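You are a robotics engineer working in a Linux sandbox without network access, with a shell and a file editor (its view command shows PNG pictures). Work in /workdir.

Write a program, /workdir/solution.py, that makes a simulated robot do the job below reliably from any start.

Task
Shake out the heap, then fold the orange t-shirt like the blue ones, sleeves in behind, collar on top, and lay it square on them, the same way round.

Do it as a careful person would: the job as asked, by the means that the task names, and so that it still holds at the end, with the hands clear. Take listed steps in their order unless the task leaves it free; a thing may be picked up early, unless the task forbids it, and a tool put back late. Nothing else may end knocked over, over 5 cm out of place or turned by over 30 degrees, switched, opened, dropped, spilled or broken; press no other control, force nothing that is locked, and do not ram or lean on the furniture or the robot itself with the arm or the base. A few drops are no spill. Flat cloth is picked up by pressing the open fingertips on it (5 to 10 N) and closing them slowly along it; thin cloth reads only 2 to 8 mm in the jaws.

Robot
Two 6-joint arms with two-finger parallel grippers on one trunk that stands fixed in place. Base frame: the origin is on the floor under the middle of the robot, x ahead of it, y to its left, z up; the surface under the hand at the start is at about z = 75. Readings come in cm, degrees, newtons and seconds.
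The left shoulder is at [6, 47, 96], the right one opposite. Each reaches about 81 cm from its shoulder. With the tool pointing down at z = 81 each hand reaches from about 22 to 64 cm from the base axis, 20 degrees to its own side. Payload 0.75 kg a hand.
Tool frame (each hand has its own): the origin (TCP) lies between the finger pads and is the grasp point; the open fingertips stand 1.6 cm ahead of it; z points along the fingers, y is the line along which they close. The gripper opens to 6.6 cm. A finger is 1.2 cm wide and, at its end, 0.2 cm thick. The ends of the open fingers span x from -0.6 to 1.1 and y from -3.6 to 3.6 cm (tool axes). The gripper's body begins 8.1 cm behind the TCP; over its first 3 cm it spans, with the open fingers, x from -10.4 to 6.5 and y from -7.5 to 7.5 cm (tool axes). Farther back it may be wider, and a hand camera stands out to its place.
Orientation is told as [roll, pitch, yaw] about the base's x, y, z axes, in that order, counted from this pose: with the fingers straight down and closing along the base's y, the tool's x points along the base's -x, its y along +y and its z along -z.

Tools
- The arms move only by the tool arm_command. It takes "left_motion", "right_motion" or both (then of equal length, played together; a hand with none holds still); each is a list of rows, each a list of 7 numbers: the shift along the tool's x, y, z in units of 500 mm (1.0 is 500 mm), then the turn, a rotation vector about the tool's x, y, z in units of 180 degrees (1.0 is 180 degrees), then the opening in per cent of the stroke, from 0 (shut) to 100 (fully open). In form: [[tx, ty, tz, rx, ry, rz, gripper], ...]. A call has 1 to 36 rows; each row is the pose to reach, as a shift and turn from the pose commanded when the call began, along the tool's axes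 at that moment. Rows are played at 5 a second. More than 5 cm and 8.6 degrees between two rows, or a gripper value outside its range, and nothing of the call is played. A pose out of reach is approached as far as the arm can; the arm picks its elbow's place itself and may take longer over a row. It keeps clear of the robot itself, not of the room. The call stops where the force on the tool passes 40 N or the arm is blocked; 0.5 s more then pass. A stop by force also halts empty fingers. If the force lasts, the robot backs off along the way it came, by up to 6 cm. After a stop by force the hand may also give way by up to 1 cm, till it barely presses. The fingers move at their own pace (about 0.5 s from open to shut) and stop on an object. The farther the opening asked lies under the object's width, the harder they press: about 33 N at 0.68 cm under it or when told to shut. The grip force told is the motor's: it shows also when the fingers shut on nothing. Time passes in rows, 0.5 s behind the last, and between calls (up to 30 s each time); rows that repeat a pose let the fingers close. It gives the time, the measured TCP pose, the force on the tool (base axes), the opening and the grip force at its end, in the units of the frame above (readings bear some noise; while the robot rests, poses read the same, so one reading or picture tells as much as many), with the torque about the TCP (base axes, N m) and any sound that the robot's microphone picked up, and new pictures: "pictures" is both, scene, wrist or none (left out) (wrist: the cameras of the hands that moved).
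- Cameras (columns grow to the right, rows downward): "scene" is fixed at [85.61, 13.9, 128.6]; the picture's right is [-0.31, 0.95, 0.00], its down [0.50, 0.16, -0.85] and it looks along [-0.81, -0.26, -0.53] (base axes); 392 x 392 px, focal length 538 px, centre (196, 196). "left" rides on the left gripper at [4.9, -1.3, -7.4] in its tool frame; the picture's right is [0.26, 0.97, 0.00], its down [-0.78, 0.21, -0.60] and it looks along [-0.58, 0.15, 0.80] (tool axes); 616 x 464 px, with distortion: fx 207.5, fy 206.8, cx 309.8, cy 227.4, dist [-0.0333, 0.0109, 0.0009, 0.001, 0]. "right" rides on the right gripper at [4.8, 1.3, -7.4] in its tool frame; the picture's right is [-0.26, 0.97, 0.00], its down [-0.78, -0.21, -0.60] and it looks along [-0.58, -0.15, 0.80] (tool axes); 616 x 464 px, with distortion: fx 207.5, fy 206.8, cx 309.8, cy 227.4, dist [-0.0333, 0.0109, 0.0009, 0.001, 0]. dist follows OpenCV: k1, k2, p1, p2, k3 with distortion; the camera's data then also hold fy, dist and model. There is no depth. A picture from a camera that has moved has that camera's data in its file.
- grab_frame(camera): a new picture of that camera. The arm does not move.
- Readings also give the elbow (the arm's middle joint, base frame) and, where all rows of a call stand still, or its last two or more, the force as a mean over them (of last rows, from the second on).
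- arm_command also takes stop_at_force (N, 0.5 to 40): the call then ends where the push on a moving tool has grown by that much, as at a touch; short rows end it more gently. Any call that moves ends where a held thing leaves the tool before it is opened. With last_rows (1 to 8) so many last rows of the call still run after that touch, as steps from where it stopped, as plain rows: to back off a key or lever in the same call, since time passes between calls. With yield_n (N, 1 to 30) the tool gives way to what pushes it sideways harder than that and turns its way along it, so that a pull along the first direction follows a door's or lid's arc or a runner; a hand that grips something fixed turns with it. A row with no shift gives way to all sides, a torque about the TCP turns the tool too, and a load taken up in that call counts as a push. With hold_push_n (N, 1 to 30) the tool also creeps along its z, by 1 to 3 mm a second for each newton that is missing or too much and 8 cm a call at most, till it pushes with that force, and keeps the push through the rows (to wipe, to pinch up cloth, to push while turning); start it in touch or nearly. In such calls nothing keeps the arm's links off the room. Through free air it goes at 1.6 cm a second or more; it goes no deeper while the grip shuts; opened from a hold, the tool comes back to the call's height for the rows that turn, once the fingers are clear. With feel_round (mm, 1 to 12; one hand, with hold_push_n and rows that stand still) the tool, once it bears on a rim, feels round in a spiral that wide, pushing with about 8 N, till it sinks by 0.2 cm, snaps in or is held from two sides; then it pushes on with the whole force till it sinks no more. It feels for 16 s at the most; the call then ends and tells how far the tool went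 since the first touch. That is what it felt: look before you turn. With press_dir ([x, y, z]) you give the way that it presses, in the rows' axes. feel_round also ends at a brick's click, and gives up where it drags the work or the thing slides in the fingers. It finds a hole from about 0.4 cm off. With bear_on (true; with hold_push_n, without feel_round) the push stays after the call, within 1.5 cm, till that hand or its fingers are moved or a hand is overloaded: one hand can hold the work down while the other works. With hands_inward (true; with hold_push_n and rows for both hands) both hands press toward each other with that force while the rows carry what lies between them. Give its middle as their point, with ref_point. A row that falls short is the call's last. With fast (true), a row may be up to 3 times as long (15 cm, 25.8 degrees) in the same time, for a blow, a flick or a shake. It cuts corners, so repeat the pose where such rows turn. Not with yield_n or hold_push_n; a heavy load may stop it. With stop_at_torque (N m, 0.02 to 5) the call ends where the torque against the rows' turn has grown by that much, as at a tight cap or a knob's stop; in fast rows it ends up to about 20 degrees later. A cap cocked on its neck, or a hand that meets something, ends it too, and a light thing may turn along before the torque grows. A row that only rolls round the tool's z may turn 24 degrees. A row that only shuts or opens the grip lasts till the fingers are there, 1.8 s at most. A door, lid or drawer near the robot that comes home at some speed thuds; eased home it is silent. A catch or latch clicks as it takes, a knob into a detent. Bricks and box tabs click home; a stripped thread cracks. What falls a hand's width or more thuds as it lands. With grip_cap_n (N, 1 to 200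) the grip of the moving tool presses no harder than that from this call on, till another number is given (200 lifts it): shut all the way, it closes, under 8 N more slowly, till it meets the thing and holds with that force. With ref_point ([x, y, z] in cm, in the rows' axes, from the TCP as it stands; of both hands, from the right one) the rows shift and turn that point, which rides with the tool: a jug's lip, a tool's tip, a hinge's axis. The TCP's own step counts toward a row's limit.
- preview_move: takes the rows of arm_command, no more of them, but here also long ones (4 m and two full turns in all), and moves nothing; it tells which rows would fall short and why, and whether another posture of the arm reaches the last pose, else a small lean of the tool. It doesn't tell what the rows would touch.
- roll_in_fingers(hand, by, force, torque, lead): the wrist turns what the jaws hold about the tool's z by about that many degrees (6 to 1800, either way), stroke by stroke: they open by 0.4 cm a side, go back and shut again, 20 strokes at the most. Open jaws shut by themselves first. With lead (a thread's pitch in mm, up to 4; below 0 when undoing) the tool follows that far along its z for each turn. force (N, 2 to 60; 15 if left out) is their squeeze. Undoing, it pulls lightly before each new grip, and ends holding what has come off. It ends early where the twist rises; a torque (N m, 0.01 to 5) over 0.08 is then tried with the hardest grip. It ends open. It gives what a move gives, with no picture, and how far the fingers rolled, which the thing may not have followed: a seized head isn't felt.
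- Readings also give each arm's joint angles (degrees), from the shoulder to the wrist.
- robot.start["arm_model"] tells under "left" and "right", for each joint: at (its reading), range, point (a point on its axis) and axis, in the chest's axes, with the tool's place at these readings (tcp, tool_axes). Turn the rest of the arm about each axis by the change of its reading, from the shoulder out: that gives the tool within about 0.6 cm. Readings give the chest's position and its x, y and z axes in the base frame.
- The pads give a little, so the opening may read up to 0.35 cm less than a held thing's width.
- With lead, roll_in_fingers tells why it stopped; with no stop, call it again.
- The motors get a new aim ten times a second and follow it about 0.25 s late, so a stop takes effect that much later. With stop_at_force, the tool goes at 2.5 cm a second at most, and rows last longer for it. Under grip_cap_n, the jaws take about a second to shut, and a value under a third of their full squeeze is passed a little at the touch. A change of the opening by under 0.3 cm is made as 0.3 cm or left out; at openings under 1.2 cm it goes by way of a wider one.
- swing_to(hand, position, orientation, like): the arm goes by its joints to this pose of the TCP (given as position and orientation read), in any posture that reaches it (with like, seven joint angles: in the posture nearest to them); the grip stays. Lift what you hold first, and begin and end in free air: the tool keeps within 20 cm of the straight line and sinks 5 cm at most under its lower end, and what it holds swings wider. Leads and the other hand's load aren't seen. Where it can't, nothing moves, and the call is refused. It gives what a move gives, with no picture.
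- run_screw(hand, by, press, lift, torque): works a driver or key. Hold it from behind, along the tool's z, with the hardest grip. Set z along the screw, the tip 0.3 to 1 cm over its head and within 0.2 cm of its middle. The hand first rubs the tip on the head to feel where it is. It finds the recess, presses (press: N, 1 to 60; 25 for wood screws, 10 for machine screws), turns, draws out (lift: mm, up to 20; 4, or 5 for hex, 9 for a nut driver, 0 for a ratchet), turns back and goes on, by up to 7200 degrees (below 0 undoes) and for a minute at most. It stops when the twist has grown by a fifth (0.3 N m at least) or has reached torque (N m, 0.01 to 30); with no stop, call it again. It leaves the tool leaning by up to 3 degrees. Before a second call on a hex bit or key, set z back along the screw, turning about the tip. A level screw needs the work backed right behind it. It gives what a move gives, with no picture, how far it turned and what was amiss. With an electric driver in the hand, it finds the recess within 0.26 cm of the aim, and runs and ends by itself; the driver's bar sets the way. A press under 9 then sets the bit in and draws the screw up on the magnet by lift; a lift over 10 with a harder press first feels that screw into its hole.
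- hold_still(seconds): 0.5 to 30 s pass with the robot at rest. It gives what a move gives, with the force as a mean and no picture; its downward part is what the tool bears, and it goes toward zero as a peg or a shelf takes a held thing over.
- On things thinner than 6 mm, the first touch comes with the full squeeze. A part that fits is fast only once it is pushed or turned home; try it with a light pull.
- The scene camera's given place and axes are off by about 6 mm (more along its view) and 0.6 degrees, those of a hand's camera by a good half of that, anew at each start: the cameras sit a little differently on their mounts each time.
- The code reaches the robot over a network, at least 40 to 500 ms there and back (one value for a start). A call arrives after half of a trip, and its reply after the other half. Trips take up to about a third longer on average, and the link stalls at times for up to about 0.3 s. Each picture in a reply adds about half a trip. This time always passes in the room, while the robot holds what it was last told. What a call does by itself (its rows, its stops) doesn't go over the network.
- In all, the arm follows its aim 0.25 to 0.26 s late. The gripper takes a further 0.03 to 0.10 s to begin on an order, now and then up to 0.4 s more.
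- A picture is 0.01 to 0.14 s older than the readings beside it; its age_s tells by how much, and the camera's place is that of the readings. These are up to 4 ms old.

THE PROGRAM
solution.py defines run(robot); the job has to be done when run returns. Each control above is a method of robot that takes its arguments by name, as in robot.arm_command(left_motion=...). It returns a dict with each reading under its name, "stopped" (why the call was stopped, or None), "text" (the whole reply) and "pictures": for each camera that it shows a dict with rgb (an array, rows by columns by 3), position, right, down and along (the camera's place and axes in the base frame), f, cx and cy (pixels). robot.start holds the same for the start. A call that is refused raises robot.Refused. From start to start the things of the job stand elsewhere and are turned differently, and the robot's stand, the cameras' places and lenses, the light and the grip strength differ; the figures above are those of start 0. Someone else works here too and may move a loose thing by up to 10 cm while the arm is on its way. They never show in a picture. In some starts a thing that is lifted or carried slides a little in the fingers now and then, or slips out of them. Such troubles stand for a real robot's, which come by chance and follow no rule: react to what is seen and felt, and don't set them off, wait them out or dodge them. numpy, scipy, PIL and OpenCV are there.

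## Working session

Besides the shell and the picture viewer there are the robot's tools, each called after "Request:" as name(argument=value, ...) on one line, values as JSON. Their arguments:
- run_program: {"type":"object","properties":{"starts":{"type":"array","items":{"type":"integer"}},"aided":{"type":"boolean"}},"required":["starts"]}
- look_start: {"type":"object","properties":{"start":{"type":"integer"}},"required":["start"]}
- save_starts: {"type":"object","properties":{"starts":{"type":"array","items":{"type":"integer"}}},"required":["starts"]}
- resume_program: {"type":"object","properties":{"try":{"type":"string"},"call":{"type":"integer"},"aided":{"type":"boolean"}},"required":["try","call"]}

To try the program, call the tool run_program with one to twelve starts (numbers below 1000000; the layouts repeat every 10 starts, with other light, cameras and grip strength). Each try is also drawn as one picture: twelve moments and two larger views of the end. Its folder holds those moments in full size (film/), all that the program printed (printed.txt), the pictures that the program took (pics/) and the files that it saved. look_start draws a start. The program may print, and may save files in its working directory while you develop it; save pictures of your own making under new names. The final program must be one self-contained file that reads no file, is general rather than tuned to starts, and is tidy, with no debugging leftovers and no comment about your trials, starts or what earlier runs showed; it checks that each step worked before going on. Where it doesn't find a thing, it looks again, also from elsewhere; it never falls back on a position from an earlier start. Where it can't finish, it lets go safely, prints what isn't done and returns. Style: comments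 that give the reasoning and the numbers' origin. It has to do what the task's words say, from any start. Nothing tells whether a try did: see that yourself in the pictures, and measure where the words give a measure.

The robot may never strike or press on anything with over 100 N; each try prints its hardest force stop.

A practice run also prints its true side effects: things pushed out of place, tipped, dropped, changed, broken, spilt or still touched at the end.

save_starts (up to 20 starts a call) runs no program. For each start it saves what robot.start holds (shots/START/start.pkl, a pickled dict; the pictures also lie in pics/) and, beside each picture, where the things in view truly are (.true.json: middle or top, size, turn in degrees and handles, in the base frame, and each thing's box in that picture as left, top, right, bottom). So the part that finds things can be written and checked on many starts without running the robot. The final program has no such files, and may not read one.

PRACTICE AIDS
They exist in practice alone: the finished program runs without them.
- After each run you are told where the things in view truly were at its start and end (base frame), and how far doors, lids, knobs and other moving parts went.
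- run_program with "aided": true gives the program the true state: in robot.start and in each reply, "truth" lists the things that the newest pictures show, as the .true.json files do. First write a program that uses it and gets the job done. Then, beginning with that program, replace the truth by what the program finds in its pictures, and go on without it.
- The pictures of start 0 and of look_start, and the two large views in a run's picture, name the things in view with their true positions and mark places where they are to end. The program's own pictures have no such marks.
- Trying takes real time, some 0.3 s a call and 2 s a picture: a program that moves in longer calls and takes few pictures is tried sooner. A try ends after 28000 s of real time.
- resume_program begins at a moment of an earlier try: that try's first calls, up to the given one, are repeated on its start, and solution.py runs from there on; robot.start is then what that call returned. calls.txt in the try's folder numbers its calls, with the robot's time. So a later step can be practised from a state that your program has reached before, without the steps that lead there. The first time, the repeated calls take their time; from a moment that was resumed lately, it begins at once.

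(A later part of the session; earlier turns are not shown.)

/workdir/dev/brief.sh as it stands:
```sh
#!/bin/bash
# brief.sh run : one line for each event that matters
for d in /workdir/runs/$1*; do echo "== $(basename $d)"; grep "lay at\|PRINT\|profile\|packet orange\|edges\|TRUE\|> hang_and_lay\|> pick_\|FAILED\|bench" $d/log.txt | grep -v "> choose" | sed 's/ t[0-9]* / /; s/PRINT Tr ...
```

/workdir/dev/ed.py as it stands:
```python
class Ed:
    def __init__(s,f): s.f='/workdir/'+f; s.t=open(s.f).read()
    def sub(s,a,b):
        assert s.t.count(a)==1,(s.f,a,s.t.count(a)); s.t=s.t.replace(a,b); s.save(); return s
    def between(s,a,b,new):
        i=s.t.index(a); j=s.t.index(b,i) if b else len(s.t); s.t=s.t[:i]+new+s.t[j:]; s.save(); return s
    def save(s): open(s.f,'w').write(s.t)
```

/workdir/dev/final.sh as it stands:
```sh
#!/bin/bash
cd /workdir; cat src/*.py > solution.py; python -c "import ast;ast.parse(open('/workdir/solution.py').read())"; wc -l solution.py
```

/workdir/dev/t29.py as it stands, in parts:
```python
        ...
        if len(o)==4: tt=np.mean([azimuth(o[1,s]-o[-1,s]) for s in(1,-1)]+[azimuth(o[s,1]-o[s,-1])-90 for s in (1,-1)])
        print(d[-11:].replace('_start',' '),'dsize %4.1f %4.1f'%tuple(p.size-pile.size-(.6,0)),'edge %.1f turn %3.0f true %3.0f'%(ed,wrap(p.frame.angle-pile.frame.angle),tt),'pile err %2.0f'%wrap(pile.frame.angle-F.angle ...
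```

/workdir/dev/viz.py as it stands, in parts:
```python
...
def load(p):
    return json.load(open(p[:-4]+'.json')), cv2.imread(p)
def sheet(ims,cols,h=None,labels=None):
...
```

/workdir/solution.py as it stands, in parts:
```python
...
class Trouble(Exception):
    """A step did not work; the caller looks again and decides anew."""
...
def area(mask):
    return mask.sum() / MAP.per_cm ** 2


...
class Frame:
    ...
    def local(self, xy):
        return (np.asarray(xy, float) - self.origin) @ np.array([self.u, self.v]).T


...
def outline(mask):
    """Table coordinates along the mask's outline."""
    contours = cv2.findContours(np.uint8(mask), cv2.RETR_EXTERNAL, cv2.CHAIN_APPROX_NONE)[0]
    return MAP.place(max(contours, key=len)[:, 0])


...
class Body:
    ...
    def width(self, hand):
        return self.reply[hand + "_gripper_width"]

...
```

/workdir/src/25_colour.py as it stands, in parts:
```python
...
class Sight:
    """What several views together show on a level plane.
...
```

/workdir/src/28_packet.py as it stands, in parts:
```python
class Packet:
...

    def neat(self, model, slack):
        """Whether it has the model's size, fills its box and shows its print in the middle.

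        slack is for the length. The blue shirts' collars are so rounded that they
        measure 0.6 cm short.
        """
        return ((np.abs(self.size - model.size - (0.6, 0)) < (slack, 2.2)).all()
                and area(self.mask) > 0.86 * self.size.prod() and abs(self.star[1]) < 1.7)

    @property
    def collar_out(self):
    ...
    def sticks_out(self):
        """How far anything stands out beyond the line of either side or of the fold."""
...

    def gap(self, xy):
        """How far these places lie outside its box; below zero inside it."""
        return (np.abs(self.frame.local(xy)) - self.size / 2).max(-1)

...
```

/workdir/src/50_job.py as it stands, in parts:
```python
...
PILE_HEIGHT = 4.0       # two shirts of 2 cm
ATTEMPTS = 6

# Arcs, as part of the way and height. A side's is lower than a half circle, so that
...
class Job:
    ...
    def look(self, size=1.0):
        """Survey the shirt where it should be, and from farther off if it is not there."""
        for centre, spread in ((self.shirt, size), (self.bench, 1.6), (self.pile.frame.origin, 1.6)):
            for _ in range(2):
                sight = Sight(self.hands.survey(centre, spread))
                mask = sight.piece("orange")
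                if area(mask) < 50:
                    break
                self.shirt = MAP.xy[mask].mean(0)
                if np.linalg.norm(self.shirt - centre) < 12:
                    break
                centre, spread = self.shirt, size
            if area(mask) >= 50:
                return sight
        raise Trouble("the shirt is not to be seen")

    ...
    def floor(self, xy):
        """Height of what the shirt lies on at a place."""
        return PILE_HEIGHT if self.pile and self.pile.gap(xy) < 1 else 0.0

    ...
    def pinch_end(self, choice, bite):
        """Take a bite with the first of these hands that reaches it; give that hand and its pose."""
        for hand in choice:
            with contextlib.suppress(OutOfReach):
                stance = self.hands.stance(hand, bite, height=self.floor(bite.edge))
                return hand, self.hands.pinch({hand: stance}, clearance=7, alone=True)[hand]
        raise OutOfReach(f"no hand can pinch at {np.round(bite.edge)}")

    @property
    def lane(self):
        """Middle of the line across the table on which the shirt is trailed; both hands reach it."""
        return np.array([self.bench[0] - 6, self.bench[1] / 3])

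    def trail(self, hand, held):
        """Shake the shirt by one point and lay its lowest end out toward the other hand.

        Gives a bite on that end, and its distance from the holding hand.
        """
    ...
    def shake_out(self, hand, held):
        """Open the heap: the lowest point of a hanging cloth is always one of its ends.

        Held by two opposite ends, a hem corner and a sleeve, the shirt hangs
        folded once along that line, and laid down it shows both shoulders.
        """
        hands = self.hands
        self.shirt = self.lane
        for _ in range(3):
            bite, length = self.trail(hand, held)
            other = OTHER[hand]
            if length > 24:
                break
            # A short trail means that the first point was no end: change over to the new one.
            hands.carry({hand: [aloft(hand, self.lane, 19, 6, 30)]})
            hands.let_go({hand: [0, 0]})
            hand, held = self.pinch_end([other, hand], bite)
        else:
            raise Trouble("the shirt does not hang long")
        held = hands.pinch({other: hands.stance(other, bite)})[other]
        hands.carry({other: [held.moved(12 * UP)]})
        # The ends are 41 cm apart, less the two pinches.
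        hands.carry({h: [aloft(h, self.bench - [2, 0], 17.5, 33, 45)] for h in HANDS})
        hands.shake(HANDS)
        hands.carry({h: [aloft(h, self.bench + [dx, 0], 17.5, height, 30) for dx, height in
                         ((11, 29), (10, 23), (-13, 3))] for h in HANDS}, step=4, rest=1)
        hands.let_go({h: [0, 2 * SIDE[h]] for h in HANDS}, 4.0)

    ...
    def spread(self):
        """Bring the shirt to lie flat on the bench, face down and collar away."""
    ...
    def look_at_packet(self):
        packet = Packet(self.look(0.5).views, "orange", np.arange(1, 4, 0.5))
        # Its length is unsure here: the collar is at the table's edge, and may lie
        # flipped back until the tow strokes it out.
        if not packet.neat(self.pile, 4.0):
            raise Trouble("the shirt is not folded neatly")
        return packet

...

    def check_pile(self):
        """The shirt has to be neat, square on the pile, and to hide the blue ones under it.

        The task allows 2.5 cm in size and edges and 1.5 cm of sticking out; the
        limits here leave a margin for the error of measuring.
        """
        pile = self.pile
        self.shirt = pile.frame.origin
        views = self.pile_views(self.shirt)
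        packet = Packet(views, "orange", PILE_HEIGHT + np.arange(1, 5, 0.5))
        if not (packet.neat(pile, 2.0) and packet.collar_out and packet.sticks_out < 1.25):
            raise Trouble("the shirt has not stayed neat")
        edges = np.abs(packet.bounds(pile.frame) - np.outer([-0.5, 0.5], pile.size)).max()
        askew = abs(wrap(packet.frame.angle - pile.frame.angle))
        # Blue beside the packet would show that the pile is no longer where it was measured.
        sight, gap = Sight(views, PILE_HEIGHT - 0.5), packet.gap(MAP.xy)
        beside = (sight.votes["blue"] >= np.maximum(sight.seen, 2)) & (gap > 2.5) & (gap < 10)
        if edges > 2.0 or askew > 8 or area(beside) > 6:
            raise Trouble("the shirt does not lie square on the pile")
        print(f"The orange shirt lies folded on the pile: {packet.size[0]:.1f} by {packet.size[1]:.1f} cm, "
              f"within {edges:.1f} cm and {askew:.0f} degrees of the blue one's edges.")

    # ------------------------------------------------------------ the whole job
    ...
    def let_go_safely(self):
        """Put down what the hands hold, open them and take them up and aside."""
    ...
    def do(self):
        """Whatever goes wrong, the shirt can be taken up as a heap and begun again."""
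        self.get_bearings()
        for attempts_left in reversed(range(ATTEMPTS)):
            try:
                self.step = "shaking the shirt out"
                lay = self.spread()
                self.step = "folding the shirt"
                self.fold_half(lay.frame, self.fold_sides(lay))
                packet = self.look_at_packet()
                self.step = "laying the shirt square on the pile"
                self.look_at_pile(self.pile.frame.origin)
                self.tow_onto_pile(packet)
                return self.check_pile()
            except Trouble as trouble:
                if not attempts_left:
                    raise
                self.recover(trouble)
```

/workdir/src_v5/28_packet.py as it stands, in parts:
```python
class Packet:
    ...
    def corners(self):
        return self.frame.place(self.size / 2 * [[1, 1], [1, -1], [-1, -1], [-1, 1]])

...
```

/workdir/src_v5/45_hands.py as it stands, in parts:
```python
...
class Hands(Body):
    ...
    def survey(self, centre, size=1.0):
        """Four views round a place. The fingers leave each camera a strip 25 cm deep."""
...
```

Request:
resume_program(try="049_start74", call=160, aided=true)

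```text
start 74: the program ran to its end; ended at 398 s after 47 calls; force stops 0; side effects: none; picture: runs/056_start74/film.png
truly, at the start (base frame, cm): orange t-shirt middle [37.1, -12.4, 77.1], its own corners (two of the hem, then the upper outer ends) [[28.7, -17.8, 75.2], [33.9, -18.1, 77.1], [43.2, -23.1, 75.3], [36.8, -2.4, 75.1]], the middle of its top edge [44.3, -18.1, 75.8], 27% lying open; test button middle [60.0, 7.0, 77.0], slid to -0.0 (shut 0.0, open 0.3); screwdriver middle [54.2, 21.3, 75.8], turned -70.0 degrees; battery tester middle [64.0, 7.0, 76.5], turned -90.0 degrees; folded blue t-shirt middle [37.6, -47.3, 78.0], turned -85.0 degrees; folded blue t-shirt middle [37.6, -48.0, 76.0], turned -88.0 degrees
truly, at the end (base frame, cm): orange t-shirt middle [36.1, -47.4, 80.3], its own corners (two of the hem, then the upper outer ends) [[42.3, -43.7, 80.4], [43.8, -49.3, 80.3], [39.7, -43.7, 80.3], [39.4, -51.2, 80.8]], the middle of its top edge [43.7, -44.2, 79.8], 28% lying open; folded blue t-shirt middle [37.6, -47.3, 78.0], turned -85.0 degrees; folded blue t-shirt middle [37.6, -48.0, 76.0], turned -88.0 degrees; duster middle [54.0, 43.0, 75.3], its own corners [[45.4, 49.5, 75.1], [45.4, 48.9, 75.3], [45.8, 49.0, 75.4], [46.2, 49.3, 75.6]], 27% lying open; screwdriver middle [54.2, 21.3, 75.8], turned -70.0 degrees
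truly, parts that move: test button slides from 0 (shut) to 3 (open) mm: -0 at the start, -0 to -0 on the way, -0 at the end; green box lid turns from 0 (shut) to 115 (open) degrees: -0 at the start, -0 to -0 on the way, -0 at the end
FAILED Trouble('the shirt does not lie square on the pile')
real 271 s, robot 397 s, 47 calls, 9 pictures
```

```bash
cd /workdir; cut -c1-200 runs/056_start74/log.txt | grep -v TEXT; cat > dev/shots.py <<'E'
import pickle,cv2,numpy as np,sys,glob
sys.path.insert(0,'/workdir/dev')
from viz import sheet
D=pickle.load(open(glob.glob('/workdir/runs/%s*/dbg.pkl'%sys.argv[1])[0],'rb'))
ims=[np.uint8(255*(cv2.resize(e['im'][:220,40:320],None,fx=1.4,fy=1.4,interpolation=cv2.INTER_CUBIC)/255)**.7) for e in D if 'im' in e]
cv2.imwrite('/workdir/pics/a.png',sheet(ims,int(sys.argv[2]),labels=[e['tag'] for e in D if 'im' in e]))
E
python dev/shots.py 056 4
```

```text
#165 t314 top 83.8 [[45.0, -53.7, 79.4], [42.5, -38.7, 79.5], [26.8, -42.0, 80.2], [30.9, -56.2, 80.5]]
#168 t321 pressed | r tip [ 31.2 -52.7  80.7] F [2.  0.3 2. ] w 4.49
#172 t327 pressed | r tip [ 30.4 -44.3  80.7] F [ 0.8 -0.3  2.5] w 4.49
#176 t333 pressed | r tip [ 30.8 -48.5  80.7] F [ 1.  -0.1  2.8] w 4.49
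#183 t350 top 83.8 [[45.0, -53.7, 79.5], [42.5, -38.7, 79.5], [26.8, -42.0, 79.9], [30.7, -56.3, 80.0]]
#186 t358 pressed | r tip [ 34.4 -52.3  80.5] F [ 1.7 -0.7  2.6] w 4.52
#190 t364 pressed | r tip [ 33.7 -44.1  80.7] F [ 0.8 -0.7  2.6] w 4.52
#194 t370 pressed | r tip [ 34.1 -48.2  80.5] F [0.2 0.3 2.2] w 4.52
#201 t388 top 83.5 [[45.0, -53.8, 79.5], [42.5, -38.6, 79.4], [26.7, -42.0, 79.8], [30.7, -56.4, 79.9]]
#201 t388 > check_pile
#207 t397 packet orange [ 36.  -47.8] angle 17 size [16.8 16.2] top 5.5 star [-4.5  0.9] fill 0.95
#207 t397 edges [-1.4 -0.2 -0.3  0.9] turn 13
#207 t397 TRUE corners [[6.8, -7.1], [5.6, 8.2], [-10.4, 6.2], [-7.7, -8.5]] neck [6.3 2.6] top 83.5 pile seen [-0.6 -0.6] -0
#207 t397 TROUBLE in check_pile the shirt does not lie square on the pile
#207 t397 FAILED the shirt does not lie square on the pile
#207 t397 PRINT FAILED Trouble('the shirt does not lie square on the pile')
```

View /workdir/pics/a.png

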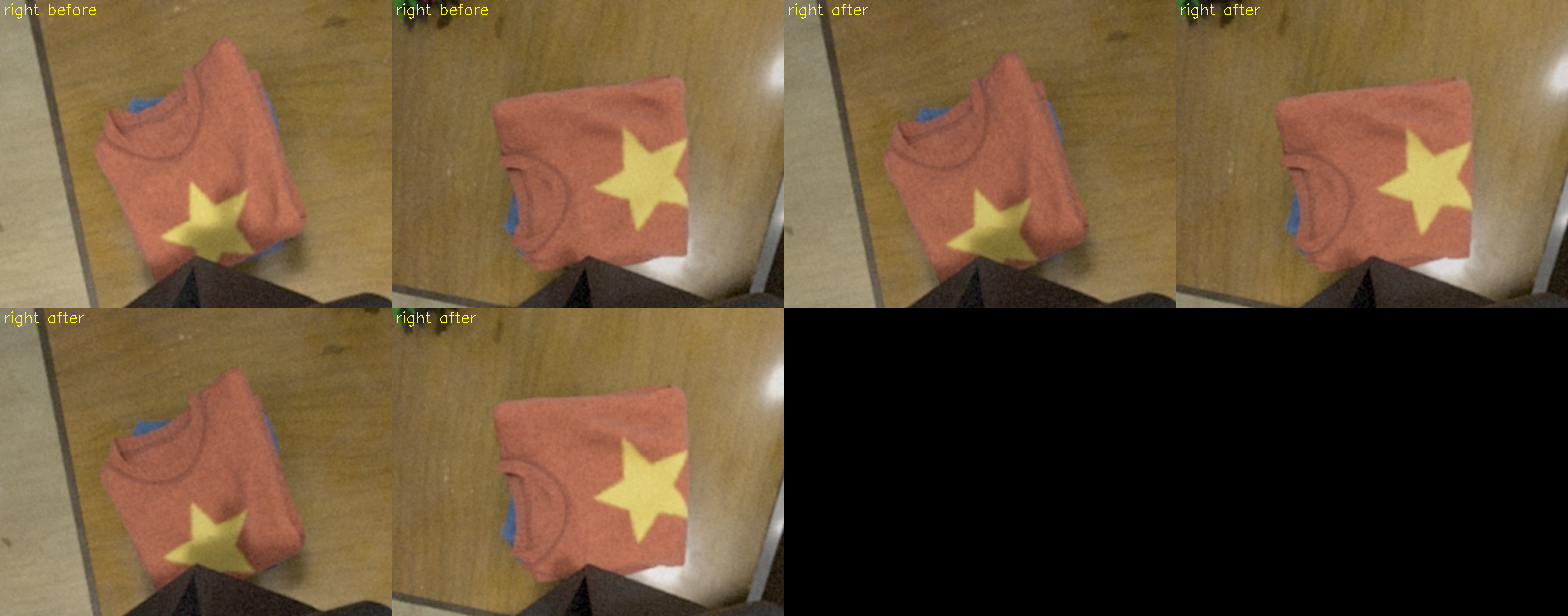

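```bash
cd /workdir; cat > /tmp/e.py <<'E'
exec(open('/workdir/dev/ed.py').read())
e=Ed('src/28_packet.py')
e.between('    def neat(self, model, slack):','    @property\n    def collar_out','''    def neat(self, model, slack):
        """Whether it has the model's size, fills its box and shows its print in the middle.

        slack is for length and width. The blue shirts' collars are so rounded that
        they measure 0.6 cm short.
        """
        return ((np.abs(self.size - model.size - (0.6, 0)) < slack).all()
                and area(self.mask) > 0.86 * self.size.prod() and abs(self.star[1]) < 1.7)

''')
e.between('    @property\n    def sticks_out','    def gap(','''    def sticks_out(self, model):
        """How far anything stands out beyond the line of either side or of the fold."""
        points = self.frame.local(outline(self.mask))
        # A lower half that shows along a whole side leaves that side straight,
        # but too far from the print, which marks the middle of the upper half.
        worst = np.abs(points[:, 1] - self.star[1]).max() - model.size[1] / 2
        for axis, sign in ((1, 1), (1, -1), (0, -1)):
            out = sign * points[:, axis] - self.size[axis] / 2
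            # The side's line is taken without the rounded corners.
            side = (out > -3) & (np.abs(points[:, 1 - axis]) < self.size[1 - axis] / 2 - 2)
            worst = max(worst, out.max() - np.median(out[side]) if side.any() else np.inf)
        return worst

''')
e=Ed('src/50_job.py')
e.sub('''ATTEMPTS = 6
''','''
# What the task allows in size and edges, and in sticking out. A turn of 10 degrees
# moves the corners by 1.5 cm.
TOLERANCE, STICKING_OUT, ASKEW = 2.5, 1.5, 10.0
# The share of these that each attempt may use. While there are attempts left, a
# quarter is kept in hand for the error of measuring.
SHARES = (0.75, 0.75, 0.8, 0.85, 0.9, 1.0)
''')
e.sub('packet.neat(self.pile, 4.0)','packet.neat(self.pile, (4.0, TOLERANCE))')
e.between('    def check_pile(self):','        pile = self.pile\n        self.shirt = pile.frame.origin','''    def check_pile(self, share):
        """The shirt has to be neat, square on the pile, and to hide the blue ones under it."""
''')
e.sub('''        if not (packet.neat(pile, 2.0) and packet.collar_out and packet.sticks_out < 1.25):
            raise Trouble("the shirt has not stayed neat")
''','''        if not (packet.neat(pile, share * TOLERANCE) and packet.collar_out):
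            raise Trouble("the shirt has not stayed neat")
        out = packet.sticks_out(pile)
        if out > share * STICKING_OUT:
            raise Trouble(f"a layer sticks out by {out:.1f} cm")
''')
e.sub('''        if edges > 2.0 or askew > 8 or area(beside) > 6:
            raise Trouble("the shirt does not lie square on the pile")
        print(f"The orange shirt lies folded on the pile: {packet.size[0]:.1f} by {packet.size[1]:.1f} cm, "
              f"within {edges:.1f} cm and {askew:.0f} degrees of the blue one's edges.")
''','''        if area(beside) > 6:
            raise Trouble("the pile shows beside the shirt")
        place = f"{edges:.1f} cm and {askew:.0f} degrees off the pile's edges"
        if edges > share * TOLERANCE or askew > share * ASKEW:
            raise Trouble(f"the shirt lies {place}")
        print(f"Done: the shirt is folded to {packet.size[0]:.1f} by {packet.size[1]:.1f} cm, "
              f"with {out:.1f} cm sticking out, and lies {place}.")
''')
e.sub('for attempts_left in reversed(range(ATTEMPTS)):','for attempt, share in enumerate(SHARES, 1):')
e.sub('return self.check_pile()','return self.check_pile(share)')
e.sub('if not attempts_left:','if attempt == len(SHARES):')
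E
python /tmp/e.py; sed -i 's/p.sticks_out,/p.sticks_out(pile),/' dev/t29.py; python dev/t29.py 049,053 | awk '{print $2,$(NF-12),$(NF-11)}' | tr '\n' ';'; dev/final.sh; python dev/unused.py; awk 'length>110' solution.py; sed -n '/def look_at_packet/,/return packet/p;/def check_pile/,$p' solution.py
```

```text
70 stick 0.44;73 stick 0.99;74 stick 1.00;75 stick 1.53;76 stick 1.13;77 stick 1.05;80 stick 0.79;81 stick 1.00;81 stick 0.82;82 stick 0.45;83 stick 1.13;84 stick 0.99;85 stick 0.69;86 stick 0.93;87 stick 0.94;87 stick 1.31;88 stick 0.90;89 stick 1.15;1699 solution.py
unused def run
    def look_at_packet(self):
        packet = Packet(self.look(0.5).views, "orange", np.arange(1, 4, 0.5))
        # Its length is unsure here: the collar is at the table's edge, and may lie
        # flipped back until the tow strokes it out.
        if not packet.neat(self.pile, (4.0, TOLERANCE)):
            raise Trouble("the shirt is not folded neatly")
        return packet
    def check_pile(self, share):
        """The shirt has to be neat, square on the pile, and to hide the blue ones under it."""
        pile = self.pile
        self.shirt = pile.frame.origin
        views = self.pile_views(self.shirt)
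        packet = Packet(views, "orange", PILE_HEIGHT + np.arange(1, 5, 0.5))
        if not (packet.neat(pile, share * TOLERANCE) and packet.collar_out):
            raise Trouble("the shirt has not stayed neat")
        out = packet.sticks_out(pile)
        if out > share * STICKING_OUT:
            raise Trouble(f"a layer sticks out by {out:.1f} cm")
        edges = np.abs(packet.bounds(pile.frame) - np.outer([-0.5, 0.5], pile.size)).max()
        askew = abs(wrap(packet.frame.angle - pile.frame.angle))
        # Blue beside the packet would show that the pile is no longer where it was measured.
        sight, gap = Sight(views, PILE_HEIGHT - 0.5), packet.gap(MAP.xy)
        beside = (sight.votes["blue"] >= np.maximum(sight.seen, 2)) & (gap > 2.5) & (gap < 10)
        if area(beside) > 6:
            raise Trouble("the pile shows beside the shirt")
        place = f"{edges:.1f} cm and {askew:.0f} degrees off the pile's edges"
        if edges > share * TOLERANCE or askew > share * ASKEW:
            raise Trouble(f"the shirt lies {place}")
        print(f"Done: the shirt is folded to {packet.size[0]:.1f} by {packet.size[1]:.1f} cm, "
              f"with {out:.1f} cm sticking out, and lies {place}.")

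    # ------------------------------------------------------------ the whole job

    def recover(self, trouble):
        print(f"Trying again: {trouble}.")
        self.let_go_safely()

    def let_go_safely(self):
        """Put down what the hands hold, open them and take them up and aside."""
        hands = self.hands
        held = {hand: hands.pose(hand) for hand in HANDS if hands.holds(hand)}
        if held:
            with contextlib.suppress(Trouble):
                hands.move({hand: [tip_pose(at(pose.tip[:2], self.floor(pose.tip[:2]) + 3),
                                            attitude(yaw_of(pose.axes)))]
                            for hand, pose in held.items()}, step=3)
        for hand in HANDS:
            if hand in held or hands.pose(hand).tip[2] < TABLE_Z + 15:
                hands.rise(hand)
        hands.park()

    def get_bearings(self):
        """Look round, and from other places if that fails."""
        for shift in ((0, 0, 0), (4, 0, 3), (-2, 0, 5)):
            try:
                return self.look_round(shift)
            except Trouble as trouble:
                last = trouble
                print(f"Trying again: {trouble}.")
        raise last

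    def do(self):
        """Whatever goes wrong, the shirt can be taken up as a heap and begun again."""
        self.get_bearings()
        for attempt, share in enumerate(SHARES, 1):
            try:
                self.step = "shaking the shirt out"
                lay = self.spread()
                self.step = "folding the shirt"
                self.fold_half(lay.frame, self.fold_sides(lay))
                packet = self.look_at_packet()
                self.step = "laying the shirt square on the pile"
                self.look_at_pile(self.pile.frame.origin)
                self.tow_onto_pile(packet)
                return self.check_pile(share)
            except Trouble as trouble:
                if attempt == len(SHARES):
                    raise
                self.recover(trouble)


def run(robot):
    job = Job(robot)
    try:
        job.do()
    except Trouble as trouble:
        print(f"Not done, from {job.step} on: {trouble}.")
    finally:
        job.let_go_safely()
```

```bash
cd /workdir; for s in 81 85 87; do dev/brief.sh 053_start$s 110 | grep -v "profile\|TRUE\|^$\|packet\|edges"; grep "trail length" runs/053_start$s/log.txt | awk '{printf "%s:%s ",$1,$5}'; echo; done; python dev/dbg.py 053_start81,053_start85,053_start87 "[e for e in D if any('text' in k and k['text'][0]=='s' for k in e.get('marks',[]))][2:]" 7 4.2 "(22,25)"
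```

```text
== 053_start81
#24 bench [42. 0.]
#36 [55.3 -2.5] a43 s23 o0.24 w23.0 up 0 sh 0 hem 0 -> HEAP
#55 a pinch caught no cloth.
#66 [ 30. -12.2] a-168 s28 o0.33 w22.9 up 1 sh 0 hem 0 -> HEAP
#95 [25.2 17.3] a103 s50 o0.59 w12.3 up 1 sh 0 hem 0 -> HEAP
#124 [49.2 9.8] a38 s57 o0.59 w17.9 up 0 sh 1 hem 0 -> HANG
#141 [58. -0.] a5 s105 o0.94 w2.2 up 0 sh 1 hem 1 -> HANG
#158 [58.8 1.3] a0 s103 o0.94 w2.4 up 0 sh 1 hem 1
#249 the shirt has not stayed neat.
#256 [ 49.5 -31. ] a36 s24 o0.26 w22.5 up 1 sh 0 hem 0 -> HEAP
#300 [23.6 17.5] a121 s32 o0.56 w13.7 up 0 sh 0 hem 0 -> HEAP
#329 [ 46.2 -11.4] a-43 s32 o0.56 w14.0 up 0 sh 0 hem 0 -> HEAP
#358 [21.7 0.3] a178 s71 o0.70 w9.8 up 0 sh 0 hem 1 -> HANG
#375 [59.6 1. ] a2 s96 o0.92 w4.4 up 0 sh 1 hem 1 -> HANG
#392 [59. 0.1] a1 s104 o0.94 w1.1 up 0 sh 1 hem 1
#48:26.5 #78:28.9 #107:35.3 #268:13.0 #283:31.3 #312:32.5 #341:33.2 
== 053_start85
#24 bench [38.5 -5. ]
#36 [ 42.3 -13.5] a32 s24 o0.25 w22.5 up 0 sh 0 hem 0 -> HEAP
#65 [37. 8.] a52 s27 o0.48 w11.5 up 0 sh 0 hem 0 -> HEAP
#94 [37.9 10.2] a48 s49 o0.57 w10.6 up 0 sh 1 hem 0 -> HANG
#112 [61.1 -6.4] a-17 s36 o0.45 w13.1 up 0 sh 0 hem 0 -> HEAP
#141 [18.2 -5. ] a-180 s71 o0.70 w9.7 up 0 sh 0 hem 1 -> HANG
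#158 [54.9 -4.8] a-2 s84 o0.89 w5.2 up 0 sh 1 hem 1 -> HANG
#175 [55.9 -2.4] a8 s75 o0.83 w5.8 up 0 sh 0 hem 1 -> HANG -> HEAP
#204 [46.3 3.9] a38 s78 o0.68 w14.5 up 0 sh 1 hem 0 -> HANG
#221 [55. -5.2] a2 s111 o0.95 w1.3 up 0 sh 1 hem 1
#48:27.3 #77:24.2 #124:31.9 #187:33.7 
== 053_start87
#24 bench [39. -4.]
#36 [43.2 -0.6] a35 s24 o0.26 w20.0 up 0 sh 0 hem 0 -> HEAP
#65 [45.3 4. ] a38 s58 o0.63 w13.4 up 0 sh 1 hem 0 -> HANG
#82 [56.7 -3.1] a3 s116 o0.96 w0.9 up 0 sh 1 hem 1
#174 the shirt does not lie square on the pile.
#181 [ 13.6 -44.9] a-169 s28 o0.31 w17.4 up 1 sh 0 hem 0 -> HEAP
#188 a pinch caught no cloth.
#196 [ 44.3 -19. ] a89 s29 o0.24 w21.2 up 1 sh 0 hem 0 -> HEAP
#225 [ 20.2 -21.2] a-118 s60 o0.67 w10.5 up 1 sh 0 hem 1 -> HEAP
#254 [ 46. -12.5] a-37 s71 o0.66 w14.0 up 0 sh 1 hem 0 -> HANG
#271 [55.2 -4.1] a-1 s108 o0.95 w1.9 up 0 sh 1 hem 1
#48:32.2 #208:24.1 #237:33.2 
23
```

View /workdir/pics/a.png

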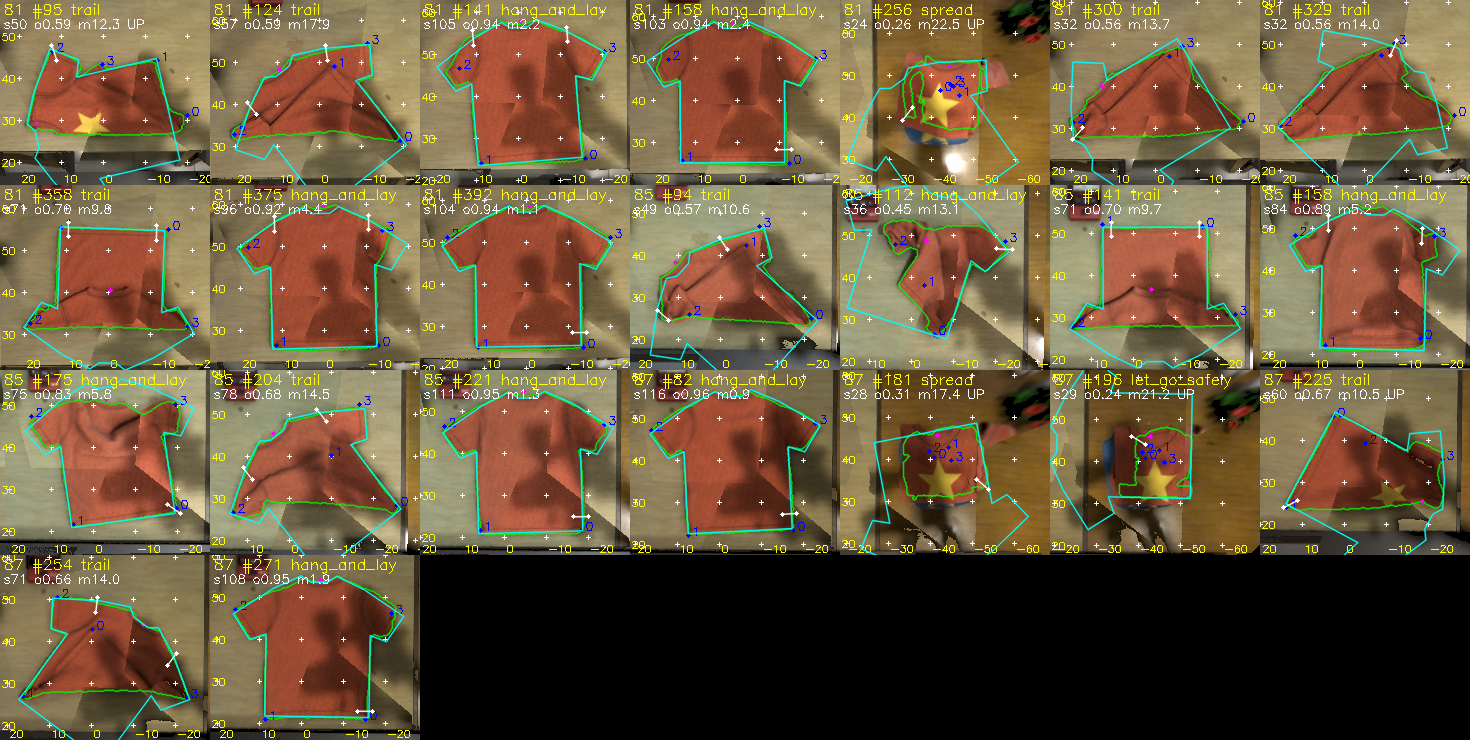

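```bash
cd /workdir; python - <<'E'
import glob,re
R=[]
for d in sorted(glob.glob('runs/0[345]*')):
    if not any(d.startswith('runs/'+p) for p in ('035','036','040','041','046','049','053')): continue
    L=open(d+'/log.txt').read().split('\n'); t=None; n=0
    for l in L:
        if 'trail length' in l: t=float(l.split()[4])
        if 'PRINT' in l: t=None
        if 'lay at' in l and t:
            m=re.search(r'angle (-?\d+).*up (\d) sh (\d) hem (\d)',l); a,up,sh,hem=map(int,m.groups())
            ok=(sh or hem) and abs(abs(a)-90)>30
            R.append((t,int(bool(ok)),n)); t=None; n+=1
R.sort()
print(' '.join('%.0f%s%s'%(t,'+' if ok else '-',"'"*(n>0)) for t,ok,n in R))
E
```

```text
24-' 24+' 24+' 25-' 25+' 25-' 26-' 26-' 26-' 26+' 26+ 26+' 27+ 27-' 27-' 27+ 27+ 27+ 27+ 27+ 27+ 27+ 27- 28+ 28+' 28+ 28+' 28+ 28+' 28+' 28+ 28-' 28+ 28+ 28+' 28+' 28+ 28+ 28+' 28+ 28+ 29+' 29+ 29+ 29+ 29- 29+ 29+ 29- 29+ 29+ 29+ 29+' 29+ 29+ 30- 30+' 30+' 30+ 30+ 30+ 30+' 30+ 30-' 30-' 30+' 30+ 30+ 30- 30+ 30+' 30+ 30+ 31+ 31+' 31+ 31+ 31+' 31+ 31+ 31+ 31+ 31+' 31+ 31+ 31+ 31-' 31-' 31+ 31+ 31+ 31+' 32+' 32+' 32+' 32+' 32+ 32+ 32+' 32+' 32+ 32+ 32+ 32+' 32+' 32-' 32+ 32+' 32+ 32+ 32+' 32+' 32-' 33+ 33+ 33+ 33+ 33+' 33+' 33+' 33+ 33+' 33+' 33+' 33+' 33+' 33+' 33+' 33+' 33+' 33+' 34+' 34+' 34+' 34+' 34+' 34+' 34+' 35+' 35+'
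```

```bash
cd /workdir; cat > /tmp/e.py <<'E'
exec(open('/workdir/dev/ed.py').read())
e=Ed('src/50_job.py')
e.sub('sight = Sight(self.hands.survey(centre, spread))','sight = Sight(self.hands.survey(centre, spread), self.floor(centre) + 0.5)')
e.sub('if length > 24:','if length > 26:')
e.sub('''            # A short trail means that the first point was no end: change over to the new one.
''','''            # From end to end the trail is about 30 cm long. A shorter one means that the
            # first point was no end, so the new one takes its place.
''')
E
python /tmp/e.py; cat > dev/z6.py <<'E'
RESUME=('053_start83',174)
def experiment(s,job):
    job.let_go_safely(); job.spread()
E
dev/mk.sh dev/z6.py
```

```text
(no output)
```

Request:
resume_program(try="053_start83", call=174, aided=true)

```text
start 83: the program ran to its end; ended at 696 s after 231 calls; force stops 0; side effects: none; picture: runs/057_start83/film.png
truly, at the start (base frame, cm): orange t-shirt middle [33.4, -1.8, 77.1], its own corners (two of the hem, then the upper outer ends) [[28.3, -10.4, 75.2], [33.1, -8.3, 77.1], [43.6, -8.6, 75.3], [28.6, 6.9, 75.1]], the middle of its top edge [42.4, -3.7, 75.8], 27% lying open; folded blue t-shirt middle [32.2, -45.7, 78.0], turned -82.0 degrees; folded blue t-shirt middle [32.2, -46.1, 76.0], turned -85.0 degrees; test button middle [55.0, 12.0, 77.0], slid to -0.0 (shut 0.0, open 0.3); screwdriver middle [49.2, 26.3, 75.8], turned -70.0 degrees; battery tester middle [59.0, 12.0, 76.5], turned -90.0 degrees
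truly, at the end (base frame, cm): orange t-shirt middle [40.3, -4.5, 75.4], its own corners (two of the hem, then the upper outer ends) [[22.5, -17.1, 76.2], [23.2, 7.0, 75.8], [47.6, 14.0, 75.9], [48.8, -23.9, 75.9]], the middle of its top edge [55.6, -4.7, 75.2], 96% lying open; test button middle [55.0, 12.0, 77.0], slid to -0.0 (shut 0.0, open 0.3); screwdriver middle [49.2, 26.3, 75.8], turned -70.0 degrees; battery tester middle [59.0, 12.0, 76.5], turned -90.0 degrees
truly, parts that move: test button slides from 0 (shut) to 3 (open) mm: -0 at the start, -0 to -0 on the way, -0 at the end; green box lid turns from 0 (shut) to 115 (open) degrees: -0 at the start, -0 to -0 on the way, -0 at the end; charger switch slides from 0 (shut) to 14 (open) mm: 0 at the start, 0 to 0 on the way, 0 at the end
real 1929 s, robot 696 s, 231 calls, 50 pictures
```

```bash
cd /workdir; dev/brief.sh 057 110;  grep "trail length" runs/057*/log.txt | awk '{printf "%s:%s ",$1,$5}'; python dev/dbg.py 057 "[e for e in D if any('text' in k and k['text'][0]=='s' for k in e.get('marks',[]))]" 5 6 "(22,25)"
```

```text
== 057_start83

#181 [ 56.6 -38.3] a8 s29 o0.29 w18.8 up 1 sh 0 hem 0 -> HEAP
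#225 [43.5 6.8] a38 s58 o0.59 w13.5 up 0 sh 1 hem 0 -> HANG
#242 [54.8 -3.3] a1 s113 o0.95 w3.1 up 1 sh 1 hem 1 -> TURN
#271 [22.9 13.4] a113 s65 o0.70 w10.2 up 1 sh 0 hem 1 -> HEAP
#300 [18.7 12.7] a125 s38 o0.58 w11.2 up 1 sh 0 hem 0 -> HEAP
#319 a pinch caught no cloth.
#330 [ 48.3 -22.8] a-69 s31 o0.32 w21.8 up 1 sh 0 hem 0 -> HEAP
#359 [39.5 4.9] a45 s34 o0.58 w10.5 up 1 sh 0 hem 0 -> HEAP
#388 [42.8 5.5] a41 s56 o0.64 w11.5 up 0 sh 1 hem 0 -> HANG
#405 [56.2 -4.2] a0 s115 o0.96 w1.0 up 0 sh 1 hem 1
#193:9.7 #208:29.6 #254:28.2 #283:29.7 #312:27.3 #342:26.7 #371:33.3 9
```

View /workdir/pics/a.png

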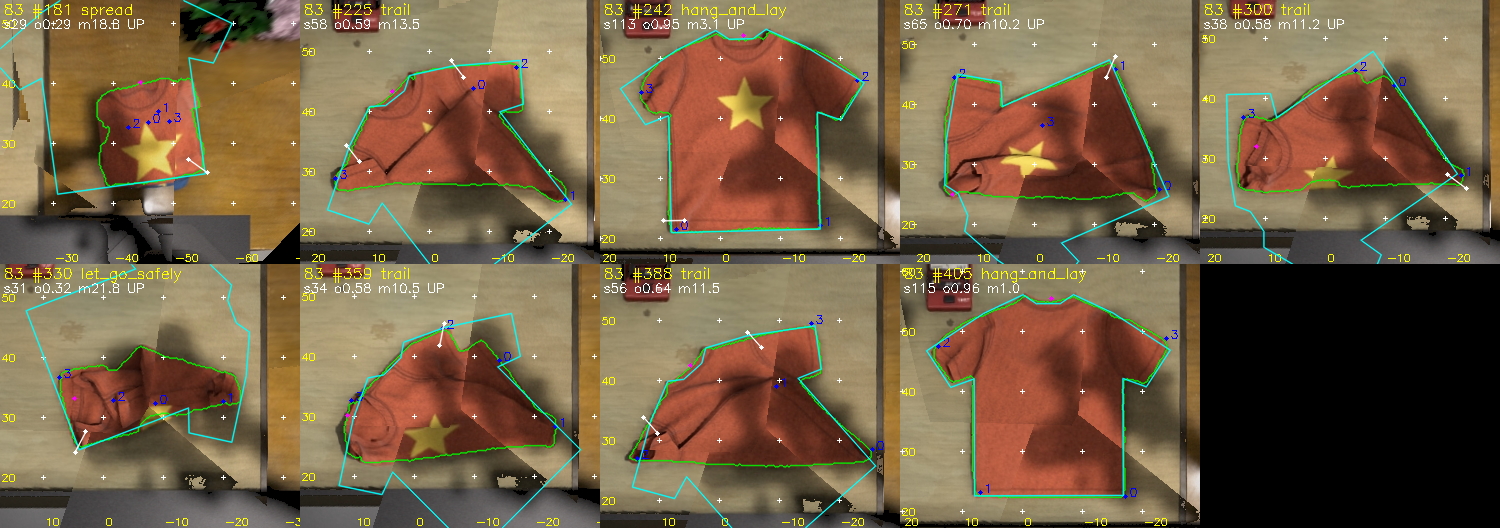

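```bash
cd /workdir; cat > /tmp/e.py <<'E'
exec(open('/workdir/dev/ed.py').read())
e=Ed('src/50_job.py')
e.sub('''# The share of these that each attempt may use. While there are attempts left, a
# quarter is kept in hand for the error of measuring.
SHARES = (0.75, 0.75, 0.8, 0.85, 0.9, 1.0)''','''# The share of these that each attempt may use. While attempts are left, up to a
# fifth is kept in hand for the error of measuring.
SHARES = (0.8, 0.8, 0.8, 0.85, 0.9, 1.0)''')
E
python /tmp/e.py; dev/final.sh; python dev/unused.py; python -B -c "import solution"; grep -n -i "trial\|start[s ]\|earlier\|debug\|open(\|pickle\|truth\|TODO" solution.py; awk 'length>110' solution.py; md5sum solution.py; cp solution.py dev/final_058.py
```

```text
1700 solution.py
unused def run
706:        start = self.packet.frame
893:                start = self.reading(hand)
927:        Each move starts from the measured pose, so it also makes up for the
3d8fa7aec4bc8cedaf982a009892d64d  solution.py
```

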